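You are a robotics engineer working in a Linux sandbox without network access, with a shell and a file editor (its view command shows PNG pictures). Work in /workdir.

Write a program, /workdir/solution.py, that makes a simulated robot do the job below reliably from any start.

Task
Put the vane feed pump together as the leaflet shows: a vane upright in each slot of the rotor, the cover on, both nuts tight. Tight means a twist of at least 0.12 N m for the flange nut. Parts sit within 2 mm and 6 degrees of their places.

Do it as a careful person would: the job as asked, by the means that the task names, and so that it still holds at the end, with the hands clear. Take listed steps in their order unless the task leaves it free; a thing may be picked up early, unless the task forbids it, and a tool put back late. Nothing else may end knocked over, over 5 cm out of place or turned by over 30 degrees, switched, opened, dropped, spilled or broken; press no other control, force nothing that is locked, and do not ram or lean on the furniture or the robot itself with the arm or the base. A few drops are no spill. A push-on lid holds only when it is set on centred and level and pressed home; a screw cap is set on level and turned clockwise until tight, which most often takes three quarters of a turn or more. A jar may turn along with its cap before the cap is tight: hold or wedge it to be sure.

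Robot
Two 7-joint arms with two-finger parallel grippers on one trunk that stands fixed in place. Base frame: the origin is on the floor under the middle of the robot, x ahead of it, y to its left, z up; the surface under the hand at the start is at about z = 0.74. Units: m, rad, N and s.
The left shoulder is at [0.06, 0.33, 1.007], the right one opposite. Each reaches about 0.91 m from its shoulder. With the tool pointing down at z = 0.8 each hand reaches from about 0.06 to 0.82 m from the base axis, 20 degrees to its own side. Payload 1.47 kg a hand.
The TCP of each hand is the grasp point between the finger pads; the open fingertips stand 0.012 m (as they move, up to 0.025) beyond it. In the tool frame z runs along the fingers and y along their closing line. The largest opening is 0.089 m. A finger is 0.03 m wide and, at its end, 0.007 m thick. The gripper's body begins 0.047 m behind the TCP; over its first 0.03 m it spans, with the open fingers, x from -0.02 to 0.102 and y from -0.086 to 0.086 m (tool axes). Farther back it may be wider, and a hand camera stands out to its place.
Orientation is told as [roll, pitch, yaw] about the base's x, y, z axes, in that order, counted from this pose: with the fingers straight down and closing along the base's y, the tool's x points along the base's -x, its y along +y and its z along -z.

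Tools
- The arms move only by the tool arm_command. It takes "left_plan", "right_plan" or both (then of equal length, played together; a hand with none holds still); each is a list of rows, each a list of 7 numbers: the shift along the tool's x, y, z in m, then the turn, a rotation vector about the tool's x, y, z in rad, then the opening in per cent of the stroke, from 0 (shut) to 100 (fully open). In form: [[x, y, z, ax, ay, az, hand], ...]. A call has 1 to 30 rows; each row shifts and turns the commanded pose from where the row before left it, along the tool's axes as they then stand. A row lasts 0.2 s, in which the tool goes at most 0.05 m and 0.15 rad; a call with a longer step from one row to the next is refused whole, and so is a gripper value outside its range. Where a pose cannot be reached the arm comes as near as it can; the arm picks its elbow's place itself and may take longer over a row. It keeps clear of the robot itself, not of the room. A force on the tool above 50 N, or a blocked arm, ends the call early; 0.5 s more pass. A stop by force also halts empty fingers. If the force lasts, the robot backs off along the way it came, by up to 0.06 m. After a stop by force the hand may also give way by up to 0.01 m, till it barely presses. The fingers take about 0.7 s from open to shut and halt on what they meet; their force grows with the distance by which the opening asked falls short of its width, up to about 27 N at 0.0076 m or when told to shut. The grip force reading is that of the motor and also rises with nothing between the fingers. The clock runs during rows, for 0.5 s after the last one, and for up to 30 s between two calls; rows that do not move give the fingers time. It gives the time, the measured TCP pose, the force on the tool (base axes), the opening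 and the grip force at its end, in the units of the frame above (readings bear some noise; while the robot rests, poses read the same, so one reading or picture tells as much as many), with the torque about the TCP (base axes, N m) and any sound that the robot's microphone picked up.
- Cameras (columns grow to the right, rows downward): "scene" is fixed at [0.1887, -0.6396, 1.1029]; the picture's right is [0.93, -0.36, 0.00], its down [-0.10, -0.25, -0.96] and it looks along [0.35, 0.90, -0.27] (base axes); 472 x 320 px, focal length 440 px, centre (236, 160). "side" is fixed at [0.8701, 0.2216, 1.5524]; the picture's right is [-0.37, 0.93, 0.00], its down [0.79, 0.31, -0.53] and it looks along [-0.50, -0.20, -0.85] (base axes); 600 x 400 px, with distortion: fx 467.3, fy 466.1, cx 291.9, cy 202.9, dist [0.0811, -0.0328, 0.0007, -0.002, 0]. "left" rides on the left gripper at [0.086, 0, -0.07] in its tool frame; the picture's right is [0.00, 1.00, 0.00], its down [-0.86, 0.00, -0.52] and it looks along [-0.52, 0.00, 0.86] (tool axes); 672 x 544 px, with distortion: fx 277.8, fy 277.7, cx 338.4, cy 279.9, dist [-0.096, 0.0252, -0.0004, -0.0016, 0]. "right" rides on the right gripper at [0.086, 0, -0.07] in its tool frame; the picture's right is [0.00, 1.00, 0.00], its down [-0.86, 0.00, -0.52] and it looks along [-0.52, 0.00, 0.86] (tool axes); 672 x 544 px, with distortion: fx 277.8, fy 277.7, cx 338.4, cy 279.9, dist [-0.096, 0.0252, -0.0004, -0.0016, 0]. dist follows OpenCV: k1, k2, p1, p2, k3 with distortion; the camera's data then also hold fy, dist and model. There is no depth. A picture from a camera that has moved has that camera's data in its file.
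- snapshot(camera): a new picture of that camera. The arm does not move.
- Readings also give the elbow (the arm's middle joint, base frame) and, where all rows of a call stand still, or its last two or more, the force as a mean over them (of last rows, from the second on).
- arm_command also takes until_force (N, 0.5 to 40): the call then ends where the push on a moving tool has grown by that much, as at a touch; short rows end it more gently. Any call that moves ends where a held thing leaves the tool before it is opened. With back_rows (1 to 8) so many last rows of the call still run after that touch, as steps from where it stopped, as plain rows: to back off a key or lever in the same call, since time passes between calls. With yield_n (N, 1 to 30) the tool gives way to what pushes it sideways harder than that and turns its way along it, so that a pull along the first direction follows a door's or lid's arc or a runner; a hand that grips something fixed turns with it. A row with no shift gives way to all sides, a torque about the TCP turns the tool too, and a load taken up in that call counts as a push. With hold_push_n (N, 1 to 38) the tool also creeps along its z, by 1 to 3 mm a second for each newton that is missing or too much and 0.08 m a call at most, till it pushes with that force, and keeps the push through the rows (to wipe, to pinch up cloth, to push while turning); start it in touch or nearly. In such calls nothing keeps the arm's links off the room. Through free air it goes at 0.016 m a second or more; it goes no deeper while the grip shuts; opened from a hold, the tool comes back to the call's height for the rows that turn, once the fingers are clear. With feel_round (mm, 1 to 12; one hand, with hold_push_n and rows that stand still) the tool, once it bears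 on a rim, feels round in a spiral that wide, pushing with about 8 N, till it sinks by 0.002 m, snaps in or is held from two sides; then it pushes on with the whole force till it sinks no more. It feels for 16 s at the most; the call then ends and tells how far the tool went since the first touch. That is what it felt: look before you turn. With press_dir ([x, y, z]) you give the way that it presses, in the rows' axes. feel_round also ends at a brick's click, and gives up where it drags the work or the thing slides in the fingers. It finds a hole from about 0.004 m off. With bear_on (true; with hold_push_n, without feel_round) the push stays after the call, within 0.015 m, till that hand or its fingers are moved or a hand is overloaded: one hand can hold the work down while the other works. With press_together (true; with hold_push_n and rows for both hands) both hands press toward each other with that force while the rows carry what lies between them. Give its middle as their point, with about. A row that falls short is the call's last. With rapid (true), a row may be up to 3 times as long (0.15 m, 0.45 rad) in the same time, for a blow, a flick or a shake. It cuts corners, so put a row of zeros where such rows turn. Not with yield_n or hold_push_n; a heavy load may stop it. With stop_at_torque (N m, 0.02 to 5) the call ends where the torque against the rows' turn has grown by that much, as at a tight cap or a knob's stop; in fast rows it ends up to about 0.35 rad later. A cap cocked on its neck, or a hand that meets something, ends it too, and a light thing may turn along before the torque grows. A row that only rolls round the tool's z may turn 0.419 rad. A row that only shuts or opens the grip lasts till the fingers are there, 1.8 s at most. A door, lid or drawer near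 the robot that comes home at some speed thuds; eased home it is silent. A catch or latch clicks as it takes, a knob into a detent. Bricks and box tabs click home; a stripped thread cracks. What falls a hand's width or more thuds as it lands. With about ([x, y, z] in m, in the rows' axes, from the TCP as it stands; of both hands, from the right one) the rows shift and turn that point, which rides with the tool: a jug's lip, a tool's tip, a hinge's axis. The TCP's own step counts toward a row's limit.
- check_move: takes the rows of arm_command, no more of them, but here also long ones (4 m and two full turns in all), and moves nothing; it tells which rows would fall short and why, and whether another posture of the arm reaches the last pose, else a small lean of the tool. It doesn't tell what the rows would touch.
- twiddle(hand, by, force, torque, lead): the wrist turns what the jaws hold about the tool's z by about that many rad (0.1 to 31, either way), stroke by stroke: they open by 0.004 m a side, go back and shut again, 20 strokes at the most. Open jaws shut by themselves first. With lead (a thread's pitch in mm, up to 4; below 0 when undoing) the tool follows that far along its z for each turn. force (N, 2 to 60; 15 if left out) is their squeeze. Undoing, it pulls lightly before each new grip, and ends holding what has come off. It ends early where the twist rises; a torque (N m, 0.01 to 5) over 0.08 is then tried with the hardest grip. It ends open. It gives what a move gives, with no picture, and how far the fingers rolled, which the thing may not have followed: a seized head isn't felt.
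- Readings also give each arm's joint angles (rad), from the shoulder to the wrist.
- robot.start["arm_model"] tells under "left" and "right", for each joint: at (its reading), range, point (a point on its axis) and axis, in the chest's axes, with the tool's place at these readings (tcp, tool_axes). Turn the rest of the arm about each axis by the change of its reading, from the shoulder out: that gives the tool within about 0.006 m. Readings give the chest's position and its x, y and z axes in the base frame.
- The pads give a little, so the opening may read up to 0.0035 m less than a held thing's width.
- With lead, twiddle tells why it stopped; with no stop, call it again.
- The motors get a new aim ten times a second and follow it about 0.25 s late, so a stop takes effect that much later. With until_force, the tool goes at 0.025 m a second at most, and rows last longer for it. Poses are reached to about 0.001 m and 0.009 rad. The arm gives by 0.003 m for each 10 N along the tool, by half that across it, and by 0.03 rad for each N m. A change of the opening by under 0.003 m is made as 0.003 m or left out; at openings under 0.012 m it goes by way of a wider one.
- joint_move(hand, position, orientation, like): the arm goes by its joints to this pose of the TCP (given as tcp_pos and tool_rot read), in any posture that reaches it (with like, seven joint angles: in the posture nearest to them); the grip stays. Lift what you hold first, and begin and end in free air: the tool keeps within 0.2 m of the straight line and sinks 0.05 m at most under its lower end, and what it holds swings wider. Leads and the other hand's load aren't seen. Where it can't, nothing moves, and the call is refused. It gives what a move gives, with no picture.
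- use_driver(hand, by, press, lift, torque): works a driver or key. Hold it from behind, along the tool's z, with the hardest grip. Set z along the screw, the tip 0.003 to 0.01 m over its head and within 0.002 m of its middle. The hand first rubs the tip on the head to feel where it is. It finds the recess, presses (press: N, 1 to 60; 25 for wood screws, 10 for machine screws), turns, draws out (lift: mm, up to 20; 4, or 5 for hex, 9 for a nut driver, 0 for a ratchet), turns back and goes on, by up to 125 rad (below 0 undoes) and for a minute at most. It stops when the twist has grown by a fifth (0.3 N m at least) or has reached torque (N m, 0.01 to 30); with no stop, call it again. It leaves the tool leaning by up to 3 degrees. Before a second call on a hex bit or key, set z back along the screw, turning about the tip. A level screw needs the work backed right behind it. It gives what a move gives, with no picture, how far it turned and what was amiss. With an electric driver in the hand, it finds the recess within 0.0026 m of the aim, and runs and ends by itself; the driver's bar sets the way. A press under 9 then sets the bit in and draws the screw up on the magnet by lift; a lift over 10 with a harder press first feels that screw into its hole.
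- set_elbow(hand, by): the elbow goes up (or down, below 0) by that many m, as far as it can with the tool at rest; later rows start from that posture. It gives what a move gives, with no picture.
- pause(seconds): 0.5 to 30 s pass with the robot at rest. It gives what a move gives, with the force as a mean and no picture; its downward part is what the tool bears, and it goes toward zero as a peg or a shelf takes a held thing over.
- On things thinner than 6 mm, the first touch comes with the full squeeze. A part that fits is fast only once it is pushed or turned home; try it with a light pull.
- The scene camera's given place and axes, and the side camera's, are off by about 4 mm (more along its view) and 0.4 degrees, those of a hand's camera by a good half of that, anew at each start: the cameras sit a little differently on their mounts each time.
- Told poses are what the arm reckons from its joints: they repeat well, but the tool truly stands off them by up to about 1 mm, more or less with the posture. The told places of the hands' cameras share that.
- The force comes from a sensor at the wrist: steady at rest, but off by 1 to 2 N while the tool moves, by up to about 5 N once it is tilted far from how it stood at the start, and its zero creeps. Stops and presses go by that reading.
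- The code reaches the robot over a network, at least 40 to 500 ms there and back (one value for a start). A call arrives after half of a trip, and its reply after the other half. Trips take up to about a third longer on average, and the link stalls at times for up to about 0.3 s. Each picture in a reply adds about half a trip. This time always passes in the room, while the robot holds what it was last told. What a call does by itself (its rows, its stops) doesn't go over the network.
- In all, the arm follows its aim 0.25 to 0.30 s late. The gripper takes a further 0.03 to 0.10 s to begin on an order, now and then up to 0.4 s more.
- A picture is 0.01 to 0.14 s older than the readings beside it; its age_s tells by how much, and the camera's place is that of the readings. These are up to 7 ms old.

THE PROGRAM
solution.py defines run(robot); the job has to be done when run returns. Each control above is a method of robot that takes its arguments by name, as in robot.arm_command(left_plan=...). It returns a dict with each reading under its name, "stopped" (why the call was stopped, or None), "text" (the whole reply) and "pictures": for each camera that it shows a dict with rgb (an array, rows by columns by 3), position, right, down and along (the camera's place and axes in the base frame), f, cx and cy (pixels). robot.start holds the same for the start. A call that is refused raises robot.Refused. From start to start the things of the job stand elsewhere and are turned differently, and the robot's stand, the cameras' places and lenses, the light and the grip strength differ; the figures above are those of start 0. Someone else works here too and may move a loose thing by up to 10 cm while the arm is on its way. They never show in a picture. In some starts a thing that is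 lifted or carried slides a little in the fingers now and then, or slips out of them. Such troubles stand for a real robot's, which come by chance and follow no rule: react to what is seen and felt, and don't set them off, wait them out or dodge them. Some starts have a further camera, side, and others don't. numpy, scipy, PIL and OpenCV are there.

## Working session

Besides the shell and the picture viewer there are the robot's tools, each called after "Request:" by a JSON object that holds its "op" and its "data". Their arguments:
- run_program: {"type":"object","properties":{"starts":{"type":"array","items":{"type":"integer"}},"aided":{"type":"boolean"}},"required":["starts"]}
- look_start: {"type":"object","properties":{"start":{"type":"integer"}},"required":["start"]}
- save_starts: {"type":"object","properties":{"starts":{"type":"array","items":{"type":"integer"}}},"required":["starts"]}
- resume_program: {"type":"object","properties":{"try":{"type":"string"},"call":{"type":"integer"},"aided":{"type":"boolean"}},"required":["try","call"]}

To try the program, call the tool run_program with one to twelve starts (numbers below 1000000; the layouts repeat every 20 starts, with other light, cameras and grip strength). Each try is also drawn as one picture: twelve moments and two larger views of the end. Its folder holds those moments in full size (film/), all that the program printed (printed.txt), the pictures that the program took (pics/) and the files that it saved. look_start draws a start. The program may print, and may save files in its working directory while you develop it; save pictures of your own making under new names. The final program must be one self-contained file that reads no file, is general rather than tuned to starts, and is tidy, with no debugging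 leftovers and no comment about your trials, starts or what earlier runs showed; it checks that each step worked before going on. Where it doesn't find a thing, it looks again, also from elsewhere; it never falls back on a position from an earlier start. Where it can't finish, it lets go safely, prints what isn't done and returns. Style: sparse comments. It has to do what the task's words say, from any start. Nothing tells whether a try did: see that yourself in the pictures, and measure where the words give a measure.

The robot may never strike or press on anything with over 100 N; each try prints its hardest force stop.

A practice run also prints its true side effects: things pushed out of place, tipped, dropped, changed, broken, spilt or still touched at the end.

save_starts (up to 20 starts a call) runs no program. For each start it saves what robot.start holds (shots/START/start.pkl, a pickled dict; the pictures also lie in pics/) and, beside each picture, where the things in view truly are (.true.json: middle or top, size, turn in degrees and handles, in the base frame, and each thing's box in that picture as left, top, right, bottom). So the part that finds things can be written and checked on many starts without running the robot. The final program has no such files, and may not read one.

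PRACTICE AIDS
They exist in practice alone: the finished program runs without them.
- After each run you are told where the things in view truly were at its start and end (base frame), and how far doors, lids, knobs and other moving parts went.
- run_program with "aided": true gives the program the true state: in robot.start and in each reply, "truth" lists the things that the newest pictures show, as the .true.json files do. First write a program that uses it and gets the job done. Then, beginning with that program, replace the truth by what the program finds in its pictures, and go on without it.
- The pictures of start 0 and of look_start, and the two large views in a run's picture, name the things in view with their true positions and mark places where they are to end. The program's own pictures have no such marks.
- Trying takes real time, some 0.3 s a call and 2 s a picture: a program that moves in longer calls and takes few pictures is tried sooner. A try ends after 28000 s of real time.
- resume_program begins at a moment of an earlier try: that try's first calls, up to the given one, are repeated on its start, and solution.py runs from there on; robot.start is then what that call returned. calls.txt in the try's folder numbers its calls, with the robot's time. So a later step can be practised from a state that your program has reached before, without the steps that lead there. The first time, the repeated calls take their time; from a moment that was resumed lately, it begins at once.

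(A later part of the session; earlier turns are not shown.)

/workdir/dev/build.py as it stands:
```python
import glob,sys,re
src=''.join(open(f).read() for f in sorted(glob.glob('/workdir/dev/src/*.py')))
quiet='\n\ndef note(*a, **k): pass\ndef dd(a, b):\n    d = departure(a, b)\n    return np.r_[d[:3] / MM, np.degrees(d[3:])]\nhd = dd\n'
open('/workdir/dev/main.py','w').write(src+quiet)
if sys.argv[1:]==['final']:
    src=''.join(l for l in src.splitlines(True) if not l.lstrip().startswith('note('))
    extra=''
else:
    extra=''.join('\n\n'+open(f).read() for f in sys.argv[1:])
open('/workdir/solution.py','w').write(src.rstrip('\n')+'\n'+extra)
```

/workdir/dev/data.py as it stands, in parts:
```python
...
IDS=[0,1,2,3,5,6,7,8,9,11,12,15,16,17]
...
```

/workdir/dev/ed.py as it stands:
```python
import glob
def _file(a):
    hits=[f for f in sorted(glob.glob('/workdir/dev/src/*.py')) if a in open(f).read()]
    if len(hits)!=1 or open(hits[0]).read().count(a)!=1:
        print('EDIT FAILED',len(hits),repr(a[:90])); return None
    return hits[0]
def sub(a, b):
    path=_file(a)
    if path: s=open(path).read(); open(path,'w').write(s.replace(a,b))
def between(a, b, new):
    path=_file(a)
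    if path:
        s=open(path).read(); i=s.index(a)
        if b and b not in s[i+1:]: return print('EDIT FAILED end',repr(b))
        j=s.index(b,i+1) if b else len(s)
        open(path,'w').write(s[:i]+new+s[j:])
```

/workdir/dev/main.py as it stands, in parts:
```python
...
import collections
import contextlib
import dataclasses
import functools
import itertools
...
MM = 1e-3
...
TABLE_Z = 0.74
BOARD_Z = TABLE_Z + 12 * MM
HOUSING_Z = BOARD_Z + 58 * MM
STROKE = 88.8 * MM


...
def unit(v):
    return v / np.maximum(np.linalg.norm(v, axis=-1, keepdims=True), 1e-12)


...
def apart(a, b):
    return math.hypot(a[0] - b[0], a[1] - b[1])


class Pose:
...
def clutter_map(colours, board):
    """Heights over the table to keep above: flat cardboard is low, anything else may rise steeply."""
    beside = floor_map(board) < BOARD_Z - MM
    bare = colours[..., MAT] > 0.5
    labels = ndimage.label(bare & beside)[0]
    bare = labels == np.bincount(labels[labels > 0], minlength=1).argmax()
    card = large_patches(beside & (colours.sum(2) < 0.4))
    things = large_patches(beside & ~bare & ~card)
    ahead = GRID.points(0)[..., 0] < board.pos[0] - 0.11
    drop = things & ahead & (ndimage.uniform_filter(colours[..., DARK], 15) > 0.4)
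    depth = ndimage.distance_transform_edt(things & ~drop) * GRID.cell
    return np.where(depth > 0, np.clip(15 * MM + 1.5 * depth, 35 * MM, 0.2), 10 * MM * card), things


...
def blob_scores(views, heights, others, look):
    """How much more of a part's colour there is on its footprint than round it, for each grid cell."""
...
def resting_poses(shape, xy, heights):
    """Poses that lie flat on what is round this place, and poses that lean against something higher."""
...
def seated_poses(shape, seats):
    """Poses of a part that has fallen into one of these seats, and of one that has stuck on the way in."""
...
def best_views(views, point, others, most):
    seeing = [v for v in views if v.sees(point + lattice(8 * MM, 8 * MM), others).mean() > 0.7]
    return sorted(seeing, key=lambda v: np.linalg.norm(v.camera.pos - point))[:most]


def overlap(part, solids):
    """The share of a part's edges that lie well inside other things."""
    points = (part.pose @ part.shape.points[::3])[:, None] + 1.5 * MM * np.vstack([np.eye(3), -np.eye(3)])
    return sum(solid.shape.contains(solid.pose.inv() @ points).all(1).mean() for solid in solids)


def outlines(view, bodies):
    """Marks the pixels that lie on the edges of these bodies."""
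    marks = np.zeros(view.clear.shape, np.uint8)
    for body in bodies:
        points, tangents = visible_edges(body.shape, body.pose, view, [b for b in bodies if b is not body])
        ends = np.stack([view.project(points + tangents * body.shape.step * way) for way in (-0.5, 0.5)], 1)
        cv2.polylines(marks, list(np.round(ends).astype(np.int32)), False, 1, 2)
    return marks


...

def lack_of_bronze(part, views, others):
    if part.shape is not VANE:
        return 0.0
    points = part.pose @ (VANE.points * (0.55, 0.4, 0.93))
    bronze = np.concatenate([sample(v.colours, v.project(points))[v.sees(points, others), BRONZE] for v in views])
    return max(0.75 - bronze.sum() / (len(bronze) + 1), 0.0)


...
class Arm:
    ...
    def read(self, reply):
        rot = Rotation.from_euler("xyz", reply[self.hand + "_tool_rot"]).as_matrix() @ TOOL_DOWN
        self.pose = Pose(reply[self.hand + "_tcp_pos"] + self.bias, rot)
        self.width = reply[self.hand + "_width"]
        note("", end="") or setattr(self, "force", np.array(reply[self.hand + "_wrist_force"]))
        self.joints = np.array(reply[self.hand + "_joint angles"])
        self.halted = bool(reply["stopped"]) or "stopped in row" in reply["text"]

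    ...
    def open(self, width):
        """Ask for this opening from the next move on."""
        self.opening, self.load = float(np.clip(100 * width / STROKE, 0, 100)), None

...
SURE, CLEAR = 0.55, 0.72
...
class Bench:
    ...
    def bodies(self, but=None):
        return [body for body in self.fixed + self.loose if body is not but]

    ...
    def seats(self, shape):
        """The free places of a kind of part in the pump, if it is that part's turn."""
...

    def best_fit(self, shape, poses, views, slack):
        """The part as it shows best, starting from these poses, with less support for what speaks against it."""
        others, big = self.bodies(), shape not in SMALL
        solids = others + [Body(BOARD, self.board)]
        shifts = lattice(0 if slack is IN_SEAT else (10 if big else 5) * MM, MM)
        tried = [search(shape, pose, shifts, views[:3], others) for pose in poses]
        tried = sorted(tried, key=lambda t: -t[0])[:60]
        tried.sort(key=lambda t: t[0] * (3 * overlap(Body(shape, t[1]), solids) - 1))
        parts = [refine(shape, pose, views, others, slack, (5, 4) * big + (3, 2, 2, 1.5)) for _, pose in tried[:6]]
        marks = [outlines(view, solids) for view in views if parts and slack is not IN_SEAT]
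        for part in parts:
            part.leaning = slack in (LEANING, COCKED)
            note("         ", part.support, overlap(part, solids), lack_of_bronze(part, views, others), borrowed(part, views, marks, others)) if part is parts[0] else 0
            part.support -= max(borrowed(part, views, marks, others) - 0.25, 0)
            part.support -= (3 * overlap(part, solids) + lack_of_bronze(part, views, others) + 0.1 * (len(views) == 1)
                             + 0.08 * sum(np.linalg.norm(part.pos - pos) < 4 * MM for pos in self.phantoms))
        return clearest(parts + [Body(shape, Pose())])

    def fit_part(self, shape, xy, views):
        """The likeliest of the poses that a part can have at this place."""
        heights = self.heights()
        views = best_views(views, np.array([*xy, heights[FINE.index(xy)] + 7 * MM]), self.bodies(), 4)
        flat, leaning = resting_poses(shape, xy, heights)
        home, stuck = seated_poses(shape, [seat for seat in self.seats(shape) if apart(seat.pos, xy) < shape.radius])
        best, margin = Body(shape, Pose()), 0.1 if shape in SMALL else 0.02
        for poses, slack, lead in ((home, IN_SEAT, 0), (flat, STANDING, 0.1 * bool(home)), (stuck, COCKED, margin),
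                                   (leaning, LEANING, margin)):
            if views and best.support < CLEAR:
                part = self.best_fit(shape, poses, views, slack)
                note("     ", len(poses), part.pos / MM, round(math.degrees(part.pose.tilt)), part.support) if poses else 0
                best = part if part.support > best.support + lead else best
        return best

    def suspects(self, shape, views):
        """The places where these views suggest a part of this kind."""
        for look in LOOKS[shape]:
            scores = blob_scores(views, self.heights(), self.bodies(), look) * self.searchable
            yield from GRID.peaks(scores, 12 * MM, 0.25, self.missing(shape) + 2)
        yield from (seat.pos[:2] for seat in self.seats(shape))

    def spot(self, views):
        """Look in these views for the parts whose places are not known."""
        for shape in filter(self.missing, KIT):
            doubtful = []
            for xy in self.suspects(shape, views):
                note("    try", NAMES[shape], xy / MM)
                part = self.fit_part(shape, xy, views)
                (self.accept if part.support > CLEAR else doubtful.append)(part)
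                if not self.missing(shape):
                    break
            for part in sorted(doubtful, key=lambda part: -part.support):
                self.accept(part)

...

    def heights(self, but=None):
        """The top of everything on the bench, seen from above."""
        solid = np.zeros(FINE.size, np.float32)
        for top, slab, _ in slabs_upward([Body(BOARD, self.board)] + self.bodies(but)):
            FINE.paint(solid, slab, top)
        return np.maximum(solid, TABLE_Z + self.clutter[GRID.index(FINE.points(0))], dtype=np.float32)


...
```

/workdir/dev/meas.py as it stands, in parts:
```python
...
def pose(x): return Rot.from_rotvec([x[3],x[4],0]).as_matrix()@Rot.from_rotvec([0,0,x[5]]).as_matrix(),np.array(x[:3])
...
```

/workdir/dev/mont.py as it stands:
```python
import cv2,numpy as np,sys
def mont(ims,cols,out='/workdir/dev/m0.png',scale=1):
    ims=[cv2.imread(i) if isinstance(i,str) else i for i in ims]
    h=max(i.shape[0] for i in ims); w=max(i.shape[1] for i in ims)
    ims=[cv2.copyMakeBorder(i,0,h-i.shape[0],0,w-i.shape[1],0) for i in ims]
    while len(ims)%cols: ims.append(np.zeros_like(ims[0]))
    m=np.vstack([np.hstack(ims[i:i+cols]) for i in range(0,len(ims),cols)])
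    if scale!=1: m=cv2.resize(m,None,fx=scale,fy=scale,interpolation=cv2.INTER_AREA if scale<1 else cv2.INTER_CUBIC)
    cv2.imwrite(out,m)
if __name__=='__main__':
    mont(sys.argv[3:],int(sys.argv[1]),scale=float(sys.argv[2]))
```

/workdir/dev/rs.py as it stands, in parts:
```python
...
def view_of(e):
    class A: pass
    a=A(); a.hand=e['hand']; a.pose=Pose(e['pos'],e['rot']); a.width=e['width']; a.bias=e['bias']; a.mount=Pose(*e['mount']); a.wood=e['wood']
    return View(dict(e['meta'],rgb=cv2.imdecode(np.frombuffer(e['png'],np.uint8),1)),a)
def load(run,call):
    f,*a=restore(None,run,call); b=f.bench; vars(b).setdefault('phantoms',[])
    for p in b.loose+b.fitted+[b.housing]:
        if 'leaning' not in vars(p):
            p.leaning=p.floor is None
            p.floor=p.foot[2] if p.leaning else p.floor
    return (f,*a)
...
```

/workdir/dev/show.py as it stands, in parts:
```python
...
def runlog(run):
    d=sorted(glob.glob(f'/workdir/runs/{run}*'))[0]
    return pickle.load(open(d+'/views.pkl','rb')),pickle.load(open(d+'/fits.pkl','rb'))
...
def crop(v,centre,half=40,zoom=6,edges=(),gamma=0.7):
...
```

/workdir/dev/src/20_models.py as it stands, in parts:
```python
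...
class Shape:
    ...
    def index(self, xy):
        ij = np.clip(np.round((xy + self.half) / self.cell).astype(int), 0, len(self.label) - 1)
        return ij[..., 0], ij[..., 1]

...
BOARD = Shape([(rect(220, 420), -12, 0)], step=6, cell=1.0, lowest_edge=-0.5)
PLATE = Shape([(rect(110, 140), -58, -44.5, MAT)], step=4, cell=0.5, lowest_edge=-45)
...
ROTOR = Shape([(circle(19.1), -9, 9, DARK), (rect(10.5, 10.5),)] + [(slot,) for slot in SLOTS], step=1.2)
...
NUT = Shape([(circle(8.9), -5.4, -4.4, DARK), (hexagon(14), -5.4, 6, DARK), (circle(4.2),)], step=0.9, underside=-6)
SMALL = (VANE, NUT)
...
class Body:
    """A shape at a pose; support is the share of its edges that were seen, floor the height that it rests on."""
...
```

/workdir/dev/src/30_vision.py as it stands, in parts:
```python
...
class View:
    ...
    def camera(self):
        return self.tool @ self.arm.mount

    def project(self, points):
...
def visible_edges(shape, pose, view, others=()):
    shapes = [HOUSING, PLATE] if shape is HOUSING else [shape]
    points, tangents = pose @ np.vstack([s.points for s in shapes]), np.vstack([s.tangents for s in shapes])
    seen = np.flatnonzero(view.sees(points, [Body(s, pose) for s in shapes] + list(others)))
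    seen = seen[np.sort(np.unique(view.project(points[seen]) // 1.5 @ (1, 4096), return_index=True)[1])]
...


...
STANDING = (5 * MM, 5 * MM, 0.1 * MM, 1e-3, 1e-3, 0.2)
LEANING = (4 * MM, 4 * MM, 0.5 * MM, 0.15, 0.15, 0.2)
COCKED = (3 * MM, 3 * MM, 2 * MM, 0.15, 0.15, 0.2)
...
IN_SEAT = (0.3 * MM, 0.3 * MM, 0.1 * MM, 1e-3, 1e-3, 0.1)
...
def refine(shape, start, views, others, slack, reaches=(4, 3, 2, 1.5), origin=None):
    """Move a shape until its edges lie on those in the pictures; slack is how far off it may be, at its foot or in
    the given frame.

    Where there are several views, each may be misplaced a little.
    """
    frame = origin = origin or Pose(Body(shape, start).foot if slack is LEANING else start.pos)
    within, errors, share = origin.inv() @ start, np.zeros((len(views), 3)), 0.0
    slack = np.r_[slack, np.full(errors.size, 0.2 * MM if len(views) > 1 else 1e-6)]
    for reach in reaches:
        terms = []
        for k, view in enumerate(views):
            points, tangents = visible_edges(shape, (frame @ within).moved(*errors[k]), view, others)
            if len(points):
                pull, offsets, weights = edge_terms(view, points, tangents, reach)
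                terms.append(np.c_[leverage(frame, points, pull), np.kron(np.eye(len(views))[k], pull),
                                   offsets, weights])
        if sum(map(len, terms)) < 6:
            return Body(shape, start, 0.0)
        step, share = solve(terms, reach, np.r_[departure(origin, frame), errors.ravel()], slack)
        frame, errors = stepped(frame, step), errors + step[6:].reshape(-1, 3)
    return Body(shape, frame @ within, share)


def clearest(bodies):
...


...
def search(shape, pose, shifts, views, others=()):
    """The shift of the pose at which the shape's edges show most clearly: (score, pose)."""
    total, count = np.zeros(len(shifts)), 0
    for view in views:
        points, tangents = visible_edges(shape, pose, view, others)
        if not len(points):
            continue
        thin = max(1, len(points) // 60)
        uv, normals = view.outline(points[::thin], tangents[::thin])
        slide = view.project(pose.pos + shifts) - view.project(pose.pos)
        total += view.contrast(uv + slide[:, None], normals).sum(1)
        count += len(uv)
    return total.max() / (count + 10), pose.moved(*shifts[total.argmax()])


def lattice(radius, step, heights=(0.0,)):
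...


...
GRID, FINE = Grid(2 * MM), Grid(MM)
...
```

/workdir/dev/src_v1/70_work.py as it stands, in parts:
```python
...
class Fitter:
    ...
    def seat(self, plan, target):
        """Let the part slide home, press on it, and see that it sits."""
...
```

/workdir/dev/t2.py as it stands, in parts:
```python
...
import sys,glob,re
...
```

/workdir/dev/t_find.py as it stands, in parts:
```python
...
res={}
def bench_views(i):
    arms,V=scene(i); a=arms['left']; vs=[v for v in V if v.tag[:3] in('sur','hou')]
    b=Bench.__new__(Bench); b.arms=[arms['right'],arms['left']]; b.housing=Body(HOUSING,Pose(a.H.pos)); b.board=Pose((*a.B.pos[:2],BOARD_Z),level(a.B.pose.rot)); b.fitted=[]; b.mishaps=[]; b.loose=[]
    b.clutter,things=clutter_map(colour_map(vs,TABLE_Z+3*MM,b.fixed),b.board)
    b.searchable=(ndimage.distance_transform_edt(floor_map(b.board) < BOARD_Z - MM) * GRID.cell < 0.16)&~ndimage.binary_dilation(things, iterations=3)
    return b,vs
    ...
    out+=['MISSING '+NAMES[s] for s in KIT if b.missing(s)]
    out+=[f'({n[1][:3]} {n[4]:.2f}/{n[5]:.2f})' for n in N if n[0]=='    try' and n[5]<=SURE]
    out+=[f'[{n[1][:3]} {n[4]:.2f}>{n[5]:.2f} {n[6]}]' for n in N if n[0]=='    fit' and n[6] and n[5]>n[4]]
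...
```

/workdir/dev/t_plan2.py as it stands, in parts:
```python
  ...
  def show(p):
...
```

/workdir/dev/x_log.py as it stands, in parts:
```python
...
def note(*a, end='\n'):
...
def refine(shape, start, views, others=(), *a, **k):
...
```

```bash
cd /workdir/dev; cat > e1.py <<'E'
from ed import *
between('def outlines(view','def lack_of_bronze','''def beside_edges(view, bodies):
    """The view without the pixels on the edges of these bodies."""
    rest = copy.copy(view)
    rest.clear = view.clear.copy()
    for body in bodies:
        points, tangents = visible_edges(body.shape, body.pose, view, [b for b in bodies if b is not body])
        ends = np.stack([view.project(points + tangents * body.shape.step * way) for way in (-0.5, 0.5)], 1)
        cv2.polylines(rest.clear, list(np.round(ends).astype(np.int32)), False, 0, 2)
    return rest


''')
sub('import contextlib\n','import contextlib\nimport copy\n')
between('''    def best_fit(self''','''    def suspects''','''    def best_fit(self, shape, poses, views, slack):
        """The part as it shows best, starting from these poses, with less support for what speaks against it."""
        others, big = self.bodies(), shape not in SMALL
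        solids = others + [Body(BOARD, self.board)]
        bare = views if slack is IN_SEAT else [beside_edges(view, solids) for view in views]
        shifts = lattice(0 if slack is IN_SEAT else (10 if big else 5) * MM, MM)
        tried = sorted((search(shape, pose, shifts, bare[:3], others) for pose in poses), key=lambda t: -t[0])[:60]
        tried.sort(key=lambda t: t[0] * (3 * overlap(Body(shape, t[1]), solids) - 1))
        parts = [refine(shape, pose, bare, others, slack, (5, 4) * big + (3, 2, 2, 1.5)) for _, pose in tried[:6]]
        for part in parts:
            part.leaning = slack in (LEANING, COCKED)
            part.support -= (3 * overlap(part, solids) + lack_of_bronze(part, views, others) + 0.1 * (len(views) == 1)
                             + 0.08 * sum(np.linalg.norm(part.pos - pos) < 4 * MM for pos in self.phantoms))
        return clearest(parts)

    def fit_part(self, shape, xy, views):
        """The likeliest of the poses that a part can have at this place."""
        heights = self.heights(ceiling=CARD)
        views = best_views(views, np.array([*xy, heights[FINE.index(xy)] + 7 * MM]), self.bodies(), 4)
        flat, leaning = resting_poses(shape, xy, heights)
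        home, stuck = seated_poses(shape, [seat for seat in self.seats(shape) if apart(seat.pos, xy) < shape.radius])
        best, margin = Body(shape, Pose()), 0.1 if shape in SMALL else 0.02
        for poses, slack, lead in ((home, IN_SEAT, 0), (flat, STANDING, 0.1 * bool(home)), (stuck, COCKED, margin),
                                   (leaning, LEANING, margin)):
            if views and poses and best.support < CLEAR:
                part = self.best_fit(shape, poses, views, slack)
                note("     ", len(poses), part.pos / MM, round(math.degrees(part.pose.tilt)), part.support)
                best = part if part.support > best.support + lead else best
        return best

''')
sub('''    def heights(self, but=None):
        """The top of everything on the bench, seen from above."""''','''    def heights(self, but=None, ceiling=np.inf):
        """The top of everything on the bench, seen from above, with the clutter round it cut off at the ceiling."""''')
sub('''TABLE_Z + self.clutter[GRID.index(FINE.points(0))], dtype''','''TABLE_Z + np.minimum(self.clutter, ceiling)[GRID.index(FINE.points(0))], dtype''')
sub('''        return np.maximum(solid, TABLE_Z + np.minimum(self.clutter, ceiling)[GRID.index(FINE.points(0))], dtype=np.float32)''','''        clutter = np.minimum(self.clutter, ceiling)[GRID.index(FINE.points(0))]
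        return np.maximum(solid, TABLE_Z + clutter, dtype=np.float32)''')
sub('10 * MM * card), things','CARD * card), things')
sub('''HOUSING_Z = BOARD_Z + 58 * MM
''','''HOUSING_Z = BOARD_Z + 58 * MM
CARD = 10 * MM
''')
sub('blob_scores(views, self.heights(), self.bodies(), look)','blob_scores(views, self.heights(ceiling=CARD), self.bodies(), look)')
sub('''    return total.max() / (count + 10), pose''','''    return total.max() / (count + 10), pose''')
E
python3 e1.py; python3 build.py x_log.py x_run.py x_drop.py
python3 t2.py 020_start35:60 020_start2:66 020_start14:59 | tr '\n' '|' | sed 's/  */ /g; s/| try/\n try/g; s/| spot/\n spot/g'
python3 - <<'E'
s=open('t_find.py').read()
s=s.replace("b.mishaps=[];","b.mishaps=[]; b.phantoms=[];")
a=s.index("    out+=[f'({n[1]"); b=s.index("    res[i]")
s=s[:a]+"    out+=['| rejected '+' '.join(f'{n[4]:.2f}' for n in N if n[0]=='     ' and n[4]>0.4 and all(apart(n[2]*MM,t['centre'])>0.02 for t in T))]\n"+s[b:]
open('t_find.py','w').write(s)
E
python3 -c "
from data import IDS; print(IDS)"
```

```text
020_start35 60 look_for 16
 try rotor [478. 24.]| 21 [485.38 15.22 784.6 ] 90 0.16| 360 [475.62 25.66 786.58] 68 0.55
 try rotor [414. 24.]| 21 [418.04 24.14 784.6 ] 90 0.19| 315 [414.06 27.37 786.61] 67 0.36
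 try rotor [226. 80.]| 21 [227.74 71.2 759.1 ] 90 0.09
 try rotor [476. 26.]| 21 [466.65 18.32 784.6 ] 90 0.13| 315 [472.61 25.66 786.58] 68 0.59
 try rotor [422. 26.]| 42 [432.13 21.43 829.1 ] 90 0.2| 360 [425.01 27.17 786.54] 64 0.36
 try rotor [ 624. -202.]| 42 [ 622.83 -205.68 769.1 ] 90 0.22| 225 [ 625.62 -200.05 760.98] 64 0.22
 try rotor [447.63 -24.38]| 1 [447.75 -24.43 810.99] 0 0.82
 spot rotor [447.75 -24.43 810.99] 0.01 0.82 False|14.6 s|020_start2 66 look_for 20
 try liner ring [518. -8.]| 38 [511.69 -6.78 837.01] 90 0.26| 50 [510.08 -10.58 836.5 ] 52 0.26
 try liner ring [496. -26.]| 1 [494.57 -23.8 810.97] 0 0.68| 38 [494.79 -23.47 824.09] 0 0.46| 34 [494.62 -23.7 810.75] 1 0.78
 spot liner ring [494.62 -23.7 810.75] 0.66 0.78 True|2.8 s|020_start14 59 look_for 16
 try rotor [526. -26.]| 21 [521.85 -36.45 784.6 ] 90 0.1| 315 [522.29 -24.64 786.58] 68 0.54
 try rotor [ 466. -124.]| 21 [ 455.67 -122.94 784.6 ] 90 0.1| 270 [ 474.17 -129.78 786.18] 78 0.6
 try rotor [280. 36.]| 21 [276.22 40.43 759.1 ] 90 0.18
 try rotor [518. -24.]| 42 [508.76 -25.04 829.1 ] 90 0.21| 360 [522.93 -24.63 786.57] 68 0.53
 try rotor [ 282. -230.]| 21 [ 271.09 -225.8 749. ] 0 0.05
 try rotor [497.46 -74.99]| 1 [497.01 -74.78 811. ] 0 0.26| 21 [488.04 -75. 828.29] 0 0.37| 425 [493.25 -74.61 822.91] 32 0.91
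 spot rotor [493.25 -74.61 822.91] 31.5 0.91 True|15.3 s|[0, 1, 2, 3, 5, 6, 7, 8, 9, 11, 12, 15, 16, 17]
```

```bash
cd /workdir/dev; cat > t1.py <<'E'
exec(open('rs.py').read())
import show,mont
ims=[]
for run,call,ks,xy in (('020_start35',60,(16,17),(.476,.026)),('020_start14',59,(16,17),(.466,-.124))):
    f,name,plan=load(run,call); b=f.bench; L,F=runlog(run)
    b.loose.remove(plan.part); V=[view_of(L[k]) for k in ks]
    p=b.fit_part(ROTOR,np.array(xy),V); B=[beside_edges(v,b.bodies()+[Body(BOARD,b.board)]) for v in V]
    E=[visible_edges(p.shape,p.pose,v,b.bodies(p))[0] for v in B]; print([len(e) for e in E],len(p.shape.points),overlap(p,b.bodies(p)))
    for v in B: v.image=v.image*(0.6+0.4*v.clear[...,None])
    ims+=[show.crop(v,p.pos,45,5,[e]) for v,e in zip(B,E)]
mont.mont(ims,2)
E
python3 t1.py | grep -v '   '
```

```text
[39, 62] 378 0.0
[84, 77] 378 0.031746031746031744
```

View /workdir/dev/m0.png

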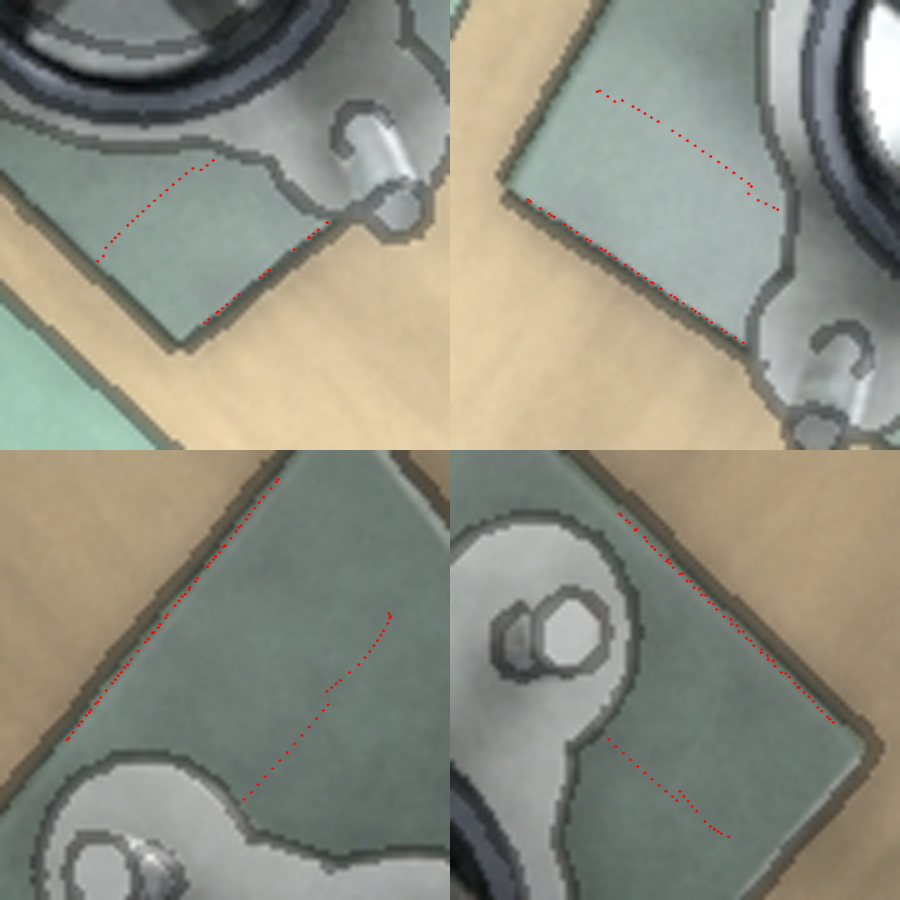

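```bash
cd /workdir/dev; cat > e1.py <<'E'
from ed import *
sub('''list(np.round(ends).astype(np.int32)), False, 0, 2)''','''list(np.round(ends).astype(np.int32)), False, 0, 6 if body.shape is PLATE else 2)''')
between('''        for part in parts:
            part.leaning = slack''','''    def fit_part''','''        for part in parts:
            edge_on = big and all(abs(unit(view.camera.pos - part.pos) @ part.pose.rot[:, 2]) < 0.15 for view in views)
            missed = sum(np.linalg.norm(part.pos - pos) < 4 * MM for pos in self.phantoms)
            part.support -= (3 * overlap(part, solids) + lack_of_bronze(part, views, others)
                             + 0.2 * edge_on + 0.1 * (len(views) == 1) + 0.08 * missed)
            part.leaning = slack in (LEANING, COCKED)
        return clearest(parts)

''')
E
python3 e1.py; python3 build.py x_log.py x_run.py x_drop.py
python3 t2.py 020_start35:60 020_start14:59 | tr '\n' '|' | sed 's/  */ /g; s/| try/\n try/g; s/| spot/\n spot/g'; echo
(python3 t_find.py 0 1 2 3 5 6 7 > a.txt &  python3 t_find.py 8 9 11 12 15 16 17 > b.txt; wait); cat a.txt b.txt
```

```text
020_start35 60 look_for 16
 try rotor [478. 24.]| 21 [466.5 25.25 784.6 ] 90 0.2| 360 [469.09 26.42 786.63] 65 0.09
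 try rotor [414. 24.]| 21 [416.51 13.33 784.6 ] 90 0.14| 315 [417.39 29.03 786.57] 62 0.15
 try rotor [226. 80.]| 21 [227.74 71.2 759.1 ] 90 0.09
 try rotor [476. 26.]| 21 [465.92 25.47 784.6 ] 90 0.14| 315 [466.85 26.15 786.66] 64 0.04
 try rotor [422. 26.]| 42 [431.39 20.7 829.1 ] 90 0.19| 360 [423.6 29.1 786.6] 62 0.18
 try rotor [ 624. -202.]| 42 [ 622.83 -205.68 769.1 ] 90 0.22| 225 [ 625.62 -200.05 760.98] 64 0.22
 try rotor [447.63 -24.38]| 1 [447.75 -24.43 810.99] 0 0.82
 spot rotor [447.75 -24.43 810.99] 0.01 0.82 False|13.8 s|020_start14 59 look_for 16
 try rotor [526. -26.]| 21 [514.89 -32.68 774.5 ] 0 0.07| 315 [525.41 -19.65 786.64] 64 0.26
 try rotor [ 466. -124.]| 21 [ 455.45 -124.12 784.6 ] 90 0.05| 270 [ 454.51 -120.9 786.55] 68 0.16
 try rotor [280. 36.]| 21 [276.22 40.43 759.1 ] 90 0.18
 try rotor [518. -24.]| 42 [516.43 -30.26 784.6 ] 90 0.16| 360 [522.93 -22.07 786.54] 58 0.24
 try rotor [ 282. -230.]| 21 [ 271.09 -225.8 749. ] 0 0.05
 try rotor [497.46 -74.99]| 1 [497.01 -74.78 811. ] 0 0.26| 21 [488.04 -75. 828.29] 0 0.37| 425 [493.25 -74.61 822.91] 32 0.91
 spot rotor [493.25 -74.61 822.91] 31.5 0.91 True|14.2 s|
0 7.4 co 0.84; ri 0.81; ro 0.84; nu 0.77; nu 0.80; va 0.90; va 0.84; va 0.73; va 0.85; | rejected 
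1 24.4 co 0.83; ri 0.79; ro 0.88; nu 0.87; nu 0.62 !![-0.5 -0.6  0. ] t100/95; va 0.92; va 0.86; va 0.84; va 0.85; | rejected 
2 7.9 co 0.85; ri 0.84; ro 0.85; nu 0.78; nu 0.81; va 0.89; va 0.94; va 0.75; va 0.93; | rejected 
3 9.5 co 0.81; ri 0.81L; ro 0.81; nu 0.86; nu 0.82; va 0.90; va 0.88; va 0.84; va 0.88L; | rejected 
5 24.0 co 0.79L; ri 0.81; ro 0.90; nu 0.77; nu 0.75; va 0.84; va 0.85; va 0.80; va 0.73; | rejected 
6 31.2 co 0.79L; ri 0.78; ro 0.84L; nu 0.80; nu 0.79; va 0.76; va 0.85; va 0.76; va 0.83; | rejected 
7 17.3 co 0.84; ri 0.67; ro 0.89L; nu 0.77; nu 0.82; va 0.84; va 0.79; va 0.73; va 0.83; | rejected 
8 24.3 co 0.83L; ri 0.78; ro 0.90; nu 0.84; nu 0.77; va 0.84; va 0.85; va 0.87; va 0.76; | rejected 
9 29.5 co 0.81L; ri 0.78; ro 0.84; nu 0.84; nu 0.83; va 0.82; va 0.82; va 0.85; va 0.66; | rejected 
11 34.9 co 0.84; ri 0.82; ro 0.86; nu 0.86; nu 0.71; va 0.85; va 0.80; va 0.80; va 0.67L !![ 0.2 -0.7  0. ] t85/90; | rejected 
12 46.6 co 0.78; ri 0.81L; ro 0.83L; nu 0.77; nu 0.83; va 0.89; va 0.81; va 0.84; va 0.87; | rejected 
15 7.5 co 0.85; ri 0.83; ro 0.92; nu 0.78; nu 0.78; va 0.85; va 0.85; va 0.81; va 0.81; | rejected 
16 8.2 co 0.80; ri 0.82; ro 0.80; nu 0.78; nu 0.78; va 0.76; va 0.86; va 0.89; va 0.72; | rejected 
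17 27.0 co 0.84; ri 0.74; ro 0.82; nu 1.00L !![ 89.9 203.8  25.8] t17/101; nu 0.67; va 0.72; va 0.80; va 0.80; va 0.93; | rejected 1.00
```

```bash
cd /workdir/dev; cat > t1.py <<'E'
from t_find import *
import show,mont
b,vs=bench_views(17); b.spot(vs)
for n in N:
    if n[0] in('    try','     ') and (n[0]=='     ' or 'nut' in n[1]): print(*n)
p=[p for p in b.loose if p.shape is NUT][0]
V=best_views(vs,p.pos,b.bodies(p),4); B=[beside_edges(v,b.bodies(p)) for v in V]
E=[visible_edges(p.shape,p.pose,v,b.bodies(p))[0] for v in B]; print([len(e) for e in E])
E
python3 t1.py | tail -24
```

```text
    try flange nut [ 444. -152.]
      44 [ 444.76 -150.18  748.04] 100 0.6667230652743265
    try flange nut [586.  78.]
      88 [581.65  75.56 774.07] 94 0.17560135791624398
      396 [581.56  73.98 774.43] 100 0.20795332128351385
    try flange nut [544. 138.]
      88 [540.49 141.86 774.08] 94 0.10421060502226583
      792 [540.9  136.31 775.52] 77 0.14830110997046986
    try flange nut [ 386. -120.]
      44 [ 385.12 -118.95  748.56] 94 0.6680222622294357
    try flange nut [ 444. -150.]
      44 [ 444.76 -150.18  748.04] 100 0.6667230652743265
      396 [ 444.84 -150.09  748.18] 100 0.6754079164088178
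    try flange nut [540.  54.]
      44 [535.12  55.95 818.03] 100 0.1516784535934989
      132 [534.9   53.77 773.79] 17 1.0
    try flange nut [586.  76.]
      88 [581.7   76.22 774.08] 94 0.18244861492088862
      396 [581.8   72.92 774.58] 101 0.23157426057053251
      72 [ 570.95 -130.77  761.07] 0 0.7243818731708381
      36 [ 528.41 -118.77  761.03] 0 0.7996642116303747
      36 [380.8  117.6  748.96] 0 0.7998047150505914
      36 [631.19  28.03 748.99] 0 0.9266469539480007
[]
```

```bash
cd /workdir/dev; cat > e1.py <<'E'
from ed import *
sub('''    return Body(shape, frame @ within, share)''','''    return Body(shape, frame @ within, share * min(1.0, sum(map(len, terms)) / (22 * len(views))))''')
sub('(self.accept if part.support > CLEAR else','(self.accept if part.support > SURE + 0.07 else')
E
python3 e1.py; python3 build.py x_log.py x_run.py x_drop.py
(python3 t_find.py 0 1 2 3 5 6 7 > a.txt &  python3 t_find.py 8 9 11 12 15 16 17 > b.txt; wait); cat a.txt b.txt | sed 's/; va 0\.[7-9][0-9]//g' | cut -c1-150
```

```text
0 7.5 co 0.84; ri 0.81; ro 0.84; nu 0.77; nu 0.80; | rejected 
1 25.9 co 0.83; ri 0.79; ro 0.88; nu 0.87; nu 0.62 !![-0.5 -0.6  0. ] t100/95; | rejected 
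2 7.9 co 0.85; ri 0.84; ro 0.85; nu 0.78; nu 0.81; | rejected 
3 9.8 co 0.81; ri 0.81L; ro 0.81; nu 0.86; nu 0.82L; | rejected 
5 23.8 co 0.79L; ri 0.81; ro 0.90; nu 0.77; nu 0.75; | rejected 
6 31.7 co 0.79L; ri 0.78; ro 0.84L; nu 0.80; nu 0.79; | rejected 
7 9.2 co 0.84; ri 0.67; ro 0.89L; nu 0.77; nu 0.82; | rejected 
8 24.9 co 0.83L; ri 0.78; ro 0.90; nu 0.84; nu 0.77; | rejected 
9 29.1 co 0.81L; ri 0.78; ro 0.84; nu 0.84; nu 0.83; va 0.65; | rejected 
11 11.3 co 0.84; ri 0.82; ro 0.86; nu 0.71; nu 0.86; va 0.67L !![ 0.2 -0.7  0. ] t85/90; | rejected 
12 48.9 co 0.78; ri 0.81L; ro 0.83L; nu 0.77; nu 0.83; | rejected 
15 7.7 co 0.85; ri 0.83; ro 0.92; nu 0.78; nu 0.78; | rejected 
16 7.6 co 0.80; ri 0.82; ro 0.80; nu 0.78; nu 0.78; | rejected 
17 7.3 co 0.84; ri 0.74; ro 0.82; nu 0.67; nu 0.67; | rejected 
```

Request:
{"op": "run_program", "data": {"starts": [37,35,2,14]}}

```text
start 37: the program ran to its end; ended at 370 s after 203 calls; force stops 0; side effects: none; picture: runs/021_start37/film.png
truly, at the start (base frame, m): liner ring middle [0.489, 0.217, 0.761], turned -136.0 degrees; slotted rotor middle [0.402, 0.234, 0.761], turned 95.0 degrees; bronze vane middle [0.631, 0.028, 0.749], turned 36.0 degrees; bronze vane middle [0.381, 0.118, 0.749], turned -121.0 degrees; bronze vane middle [0.528, -0.119, 0.761], turned 72.0 degrees; bronze vane middle [0.57, -0.131, 0.761], turned -161.0 degrees; feed pump cover middle [0.407, 0.018, 0.77], turned 65.0 degrees; flange nut middle [0.385, -0.119, 0.748], turned 76.0 degrees; flange nut middle [0.445, -0.15, 0.748], turned 88.0 degrees; brown carton left bottom flap middle [0.425, -0.245, 0.748], turned to 0.0 degrees (shut 90.0, open 0.0); brown carton left wall middle [0.51, -0.245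, 0.748], turned to 2.0 degrees (shut 90.0, open 0.0); brown carton front bottom flap middle [0.421, -0.275, 0.742], turned to 0.0 degrees (shut 90.0, open 0.0); brown carton middle [0.51, -0.275, 0.742], turned -90.0 degrees; brown carton left top flap middle [0.595, -0.245, 0.748], turned to 0.0 degrees (shut 90.0, open 0.0); brown carton front top flap middle [0.599, -0.275, 0.742], turned to 0.0 degrees (shut 90.0, open 0.0); brown carton back bottom flap middle [0.421, -0.425, 0.751], turned to 0.0 degrees (shut 90.0, open 0.0)
truly, at the end (base frame, m): liner ring middle [0.545, 0.075, 0.811], turned -170.0 degrees; slotted rotor middle [0.547, 0.075, 0.811], turned 91.0 degrees; bronze vane middle [0.562, 0.075, 0.811], turned 1.0 degrees; bronze vane middle [0.547, 0.092, 0.822], turned -91.0 degrees; bronze vane middle [0.547, 0.061, 0.811], turned 90.0 degrees; bronze vane middle [0.533, 0.075, 0.811], turned -180.0 degrees; feed pump cover middle [0.407, 0.018, 0.77], turned 65.0 degrees; flange nut middle [0.385, -0.119, 0.748], turned 76.0 degrees; flange nut middle [0.445, -0.15, 0.748], turned 88.0 degrees; brown carton back bottom flap middle [0.421, -0.425, 0.751], turned to 0.0 degrees (shut 90.0, open 0.0); brown carton front bottom flap middle [0.421, -0.275, 0.742], turned to 0.0 degrees (shut 90.0, open 0.0); brown carton left bottom flap middle [0.425, -0.245, 0.748], turned to 0.0 degrees (shut 90.0, open 0.0); folded grey t-shirt middle [0.523, 0.451, 0.769], turned -89.0 degrees; brown carton back wall middle [0.51, -0.425, 0.751], turned to 178.0 degrees (shut 90.0, open 0.0); brown carton middle [0.51, -0.275, 0.742], turned -90.0 degrees; brown carton left wall middle [0.51, -0.245, 0.748], turned to 2.0 degrees (shut 90.0, open 0.0)
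truly, parts that move: brown carton left bottom flap turns from 90 (shut) to 0 (open) degrees: 0 at the start, 0 to 0 on the way, 0 at the end; brown carton left wall turns from 90 (shut) to 0 (open) degrees: 2 at the start, 2 to 2 on the way, 2 at the end; brown carton front bottom flap turns from 90 (shut) to 0 (open) degrees: 0 at the start, 0 to 0 on the way, 0 at the end; brown carton left top flap turns from 90 (shut) to 0 (open) degrees: 0 at the start, 0 to 0 on the way, 0 at the end; brown carton front top flap turns from 90 (shut) to 0 (open) degrees: 0 at the start, 0 to 0 on the way, 0 at the end; brown carton back bottom flap turns from 90 (shut) to 0 (open) degrees: 0 at the start, 0 to 0 on the way, 0 at the end; brown carton back wall turns from 90 (shut) to 0 (open) degrees: 178 at the start, 178 to 178 on the way, 178 at the end
TROUBLE Trouble('the vane cannot be gripped where it lies') fit a vane, fit a vane, fit a cover, fit a flange nut, fit a flange nut, tighten a flange nut, tighten a flange nut
{'SLIP': 4, 'DROP': 4, 'plan_stand': 1, 'plan_shift': 1, 'PUSH HOME': 1, 'NOT SEATED': 1, 'straighten': 1}

start 35: the program ran to its end; ended at 1222 s after 495 calls; force stops 0; side effects: none; picture: runs/021_start35/film.png
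truly, at the start (base frame, m): liner ring middle [0.517, 0.104, 0.761], turned -32.0 degrees; slotted rotor middle [0.43, 0.101, 0.761], turned 83.0 degrees; bronze vane middle [0.281, 0.051, 0.749], turned -31.0 degrees; bronze vane middle [0.529, -0.03, 0.749], turned -173.0 degrees; bronze vane middle [0.284, 0.167, 0.743], turned 64.0 degrees; bronze vane middle [0.347, -0.123, 0.761], turned 68.0 degrees; feed pump cover middle [0.438, -0.174, 0.77], turned 28.0 degrees; flange nut middle [0.328, -0.074, 0.758], turned 28.0 degrees; flange nut middle [0.368, 0.139, 0.758], turned 41.0 degrees; feed pump housing middle [0.445, -0.025, 0.795], turned -90.0 degrees; folded grey t-shirt middle [0.423, 0.351, 0.769], turned -89.0 degrees; short job board middle [0.41, -0.025, 0.746], turned -90.0 degrees; folded grey t-shirt middle [0.441, 0.356, 0.749], turned -91.0 degrees; brown carton left wall middle [0.41, -0.345, 0.748], turned to 2.0 degrees (shut 90.0, open 0.0); brown carton left top flap middle [0.495, -0.345, 0.748], turned to 0.0 degrees (shut 90.0, open 0.0); brown carton left bottom flap middle [0.325, -0.345, 0.748], turned to 0.0 degrees (shut 90.0, open 0.0)
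truly, at the end (base frame, m): liner ring middle [0.446, -0.025, 0.811], turned -50.0 degrees; slotted rotor middle [0.448, -0.025, 0.811], turned 0.0 degrees; bronze vane middle [0.432, -0.025, 0.811], turned 0.0 degrees; bronze vane middle [0.462, -0.026, 0.811], turned 180.0 degrees; bronze vane middle [0.448, -0.009, 0.811], turned 90.0 degrees; bronze vane middle [0.447, -0.039, 0.811], turned 90.0 degrees; feed pump cover middle [0.446, -0.025, 0.83], turned 90.0 degrees; flange nut middle [0.445, -0.068, 0.828], turned -55.0 degrees; flange nut middle [0.445, 0.018, 0.828], turned 41.0 degrees; folded grey t-shirt middle [0.423, 0.351, 0.769], turned -89.0 degrees; brown carton left bottom flap middle [0.325, -0.345, 0.748], turned to 0.0 degrees (shut 90.0, open 0.0); brown carton front bottom flap middle [0.321, -0.375, 0.742], turned to 0.0 degrees (shut 90.0, open 0.0); brown carton left wall middle [0.41, -0.345, 0.748], turned to 2.0 degrees (shut 90.0, open 0.0); folded grey t-shirt middle [0.441, 0.356, 0.749], turned -91.0 degrees; brown carton middle [0.41, -0.375, 0.742], turned -90.0 degrees; brown carton back bottom flap middle [0.321, -0.525, 0.751], turned to 0.0 degrees (shut 90.0, open 0.0)
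truly, parts that move: brown carton left wall turns from 90 (shut) to 0 (open) degrees: 2 at the start, 2 to 2 on the way, 2 at the end; brown carton left top flap turns from 90 (shut) to 0 (open) degrees: 0 at the start, 0 to 0 on the way, 0 at the end; brown carton left bottom flap turns from 90 (shut) to 0 (open) degrees: 0 at the start, 0 to 0 on the way, 0 at the end; brown carton front bottom flap turns from 90 (shut) to 0 (open) degrees: 0 at the start, 0 to 0 on the way, 0 at the end; brown carton front top flap turns from 90 (shut) to 0 (open) degrees: 0 at the start, 0 to 0 on the way, 0 at the end; brown carton back bottom flap turns from 90 (shut) to 0 (open) degrees: 0 at the start, 0 to 0 on the way, 0 at the end
DONE 494
{'SLIP': 10, 'DROP': 10, 'plan_stand': 6, 'plan_shift': 2, 'PUSH HOME': 2, 'straighten': 1}

start 2: the program ran to its end; ended at 517 s after 262 calls; force stops 0; side effects: none; picture: runs/021_start2/film.png
truly, at the start (base frame, m): liner ring middle [0.562, 0.132, 0.761], turned 123.0 degrees; slotted rotor middle [0.385, 0.063, 0.761], turned -138.0 degrees; bronze vane middle [0.372, 0.111, 0.761], turned 125.0 degrees; bronze vane middle [0.394, -0.234, 0.761], turned -134.0 degrees; bronze vane middle [0.333, 0.037, 0.749], turned -95.0 degrees; bronze vane middle [0.342, -0.025, 0.749], turned -169.0 degrees; feed pump cover middle [0.528, -0.21, 0.77], turned -177.0 degrees; flange nut middle [0.356, 0.16, 0.758], turned -3.0 degrees; flange nut middle [0.477, 0.13, 0.758], turned 52.0 degrees; feed pump housing middle [0.495, -0.025, 0.795], turned -90.0 degrees; short job board middle [0.46, -0.025, 0.746], turned -90.0 degrees; brown carton left wall middle [0.46, -0.345, 0.748], turned to 2.0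 degrees (shut 90.0, open 0.0); brown carton left bottom flap middle [0.375, -0.345, 0.748], turned to 0.0 degrees (shut 90.0, open 0.0); folded grey t-shirt middle [0.473, 0.351, 0.769], turned -89.0 degrees; brown carton left top flap middle [0.545, -0.345, 0.748], turned to 0.0 degrees (shut 90.0, open 0.0); brown carton middle [0.46, -0.375, 0.742], turned -90.0 degrees
truly, at the end (base frame, m): liner ring middle [0.495, -0.025, 0.811], turned 105.0 degrees; slotted rotor middle [0.498, -0.025, 0.811], turned -180.0 degrees; bronze vane middle [0.498, -0.009, 0.811], turned 89.0 degrees; bronze vane middle [0.498, -0.039, 0.811], turned -90.0 degrees; bronze vane middle [0.506, -0.063, 0.817], turned -7.0 degrees; bronze vane middle [0.484, -0.025, 0.811], turned -180.0 degrees; feed pump cover middle [0.528, -0.21, 0.77], turned -177.0 degrees; flange nut middle [0.356, 0.16, 0.758], turned -3.0 degrees; flange nut middle [0.477, 0.13, 0.758], turned 52.0 degrees; brown carton left bottom flap middle [0.375, -0.345, 0.748], turned to 0.0 degrees (shut 90.0, open 0.0); brown carton front bottom flap middle [0.371, -0.375, 0.742], turned to 0.0 degrees (shut 90.0, open 0.0); folded grey t-shirt middle [0.473, 0.351, 0.769], turned -89.0 degrees; brown carton left wall middle [0.46, -0.345, 0.748], turned to 2.0 degrees (shut 90.0, open 0.0); brown carton middle [0.46, -0.375, 0.742], turned -90.0 degrees; folded grey t-shirt middle [0.491, 0.356, 0.749], turned -91.0 degrees; brown carton back bottom flap middle [0.371, -0.525, 0.751], turned to 0.0 degrees (shut 90.0, open 0.0)
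truly, parts that move: brown carton left wall turns from 90 (shut) to 0 (open) degrees: 2 at the start, 2 to 2 on the way, 2 at the end; brown carton left bottom flap turns from 90 (shut) to 0 (open) degrees: 0 at the start, 0 to 0 on the way, 0 at the end; brown carton left top flap turns from 90 (shut) to 0 (open) degrees: 0 at the start, 0 to 0 on the way, 0 at the end; brown carton front bottom flap turns from 90 (shut) to 0 (open) degrees: 0 at the start, 0 to 0 on the way, 0 at the end; brown carton front top flap turns from 90 (shut) to 0 (open) degrees: 0 at the start, 0 to 0 on the way, 0 at the end; brown carton back bottom flap turns from 90 (shut) to 0 (open) degrees: 0 at the start, 0 to 0 on the way, 0 at the end
TROUBLE Trouble('the vane cannot be gripped where it lies') fit a vane, fit a cover, fit a flange nut, fit a flange nut, tighten a flange nut, tighten a flange nut
{'SLIP': 8, 'DROP': 8, 'not there': 1, 'plan_stand': 3, 'plan_shift': 1, 'PUSH HOME': 4, 'straighten': 2}

start 14: the program ran to its end; ended at 525 s after 267 calls; force stops 0; side effects: none; picture: runs/021_start14/film.png
truly, at the start (base frame, m): liner ring middle [0.515, 0.06, 0.761], turned -90.0 degrees; slotted rotor middle [0.446, 0.098, 0.761], turned -13.0 degrees; bronze vane middle [0.58, -0.27, 0.749], turned 111.0 degrees; bronze vane middle [0.338, -0.022, 0.749], turned -44.0 degrees; bronze vane middle [0.38, -0.143, 0.761], turned 112.0 degrees; bronze vane middle [0.412, -0.194, 0.761], turned 109.0 degrees; feed pump cover middle [0.52, -0.215, 0.77], turned -90.0 degrees; flange nut middle [0.357, -0.081, 0.758], turned -22.0 degrees; flange nut middle [0.404, -0.267, 0.758], turned 173.0 degrees; brown carton left bottom flap middle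 [0.375, -0.395, 0.748], turned to 0.0 degrees (shut 90.0, open 0.0); brown carton left wall middle [0.46, -0.395, 0.748], turned to 2.0 degrees (shut 90.0, open 0.0); brown carton front bottom flap middle [0.371, -0.425, 0.742], turned to 0.0 degrees (shut 90.0, open 0.0); brown carton middle [0.46, -0.425, 0.742], turned -90.0 degrees; brown carton left top flap middle [0.545, -0.395, 0.748], turned to 0.0 degrees (shut 90.0, open 0.0); brown carton front top flap middle [0.549, -0.425, 0.742], turned to 0.0 degrees (shut 90.0, open 0.0); brown carton back bottom flap middle [0.371, -0.575, 0.751], turned to 0.0 degrees (shut 90.0, open 0.0)
truly, at the end (base frame, m): liner ring middle [0.496, -0.075, 0.811], turned -108.0 degrees; slotted rotor middle [0.497, -0.075, 0.811], turned -89.0 degrees; bronze vane middle [0.511, -0.074, 0.811], turned -179.0 degrees; bronze vane middle [0.497, -0.062, 0.822], turned -88.0 degrees; bronze vane middle [0.498, -0.089, 0.811], turned 91.0 degrees; bronze vane middle [0.484, -0.075, 0.811], turned -179.0 degrees; feed pump cover middle [0.52, -0.215, 0.77], turned -90.0 degrees; flange nut middle [0.357, -0.081, 0.758], turned -22.0 degrees; flange nut middle [0.404, -0.267, 0.758], turned 173.0 degrees; brown carton left bottom flap middle [0.375, -0.395, 0.748], turned to 0.0 degrees (shut 90.0, open 0.0); brown carton front bottom flap middle [0.371, -0.425, 0.742], turned to 0.0 degrees (shut 90.0, open 0.0); folded grey t-shirt middle [0.474, 0.301, 0.769], turned -89.0 degrees; brown carton left wall middle [0.46, -0.395, 0.748], turned to 2.0 degrees (shut 90.0, open 0.0); folded grey t-shirt middle [0.491, 0.306, 0.749], turned -91.0 degrees; brown carton middle [0.46, -0.425, 0.742], turned -90.0 degrees; brown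 carton back bottom flap middle [0.371, -0.575, 0.751], turned to 0.0 degrees (shut 90.0, open 0.0)
truly, parts that move: brown carton left bottom flap turns from 90 (shut) to 0 (open) degrees: 0 at the start, 0 to 0 on the way, 0 at the end; brown carton left wall turns from 90 (shut) to 0 (open) degrees: 2 at the start, 2 to 2 on the way, 2 at the end; brown carton front bottom flap turns from 90 (shut) to 0 (open) degrees: 0 at the start, 0 to 0 on the way, 0 at the end; brown carton left top flap turns from 90 (shut) to 0 (open) degrees: 0 at the start, 0 to 0 on the way, 0 at the end; brown carton front top flap turns from 90 (shut) to 0 (open) degrees: 0 at the start, 0 to 0 on the way, 0 at the end; brown carton back bottom flap turns from 90 (shut) to 0 (open) degrees: 0 at the start, 0 to 0 on the way, 0 at the end
TROUBLE Trouble('the vane cannot be gripped where it lies') fit a vane, fit a cover, fit a flange nut, fit a flange nut, tighten a flange nut, tighten a flange nut
{'SLIP': 9, 'DROP': 9, 'plan_stand': 2, 'plan_shift': 1, 'PUSH HOME': 4, 'straighten': 1}
```

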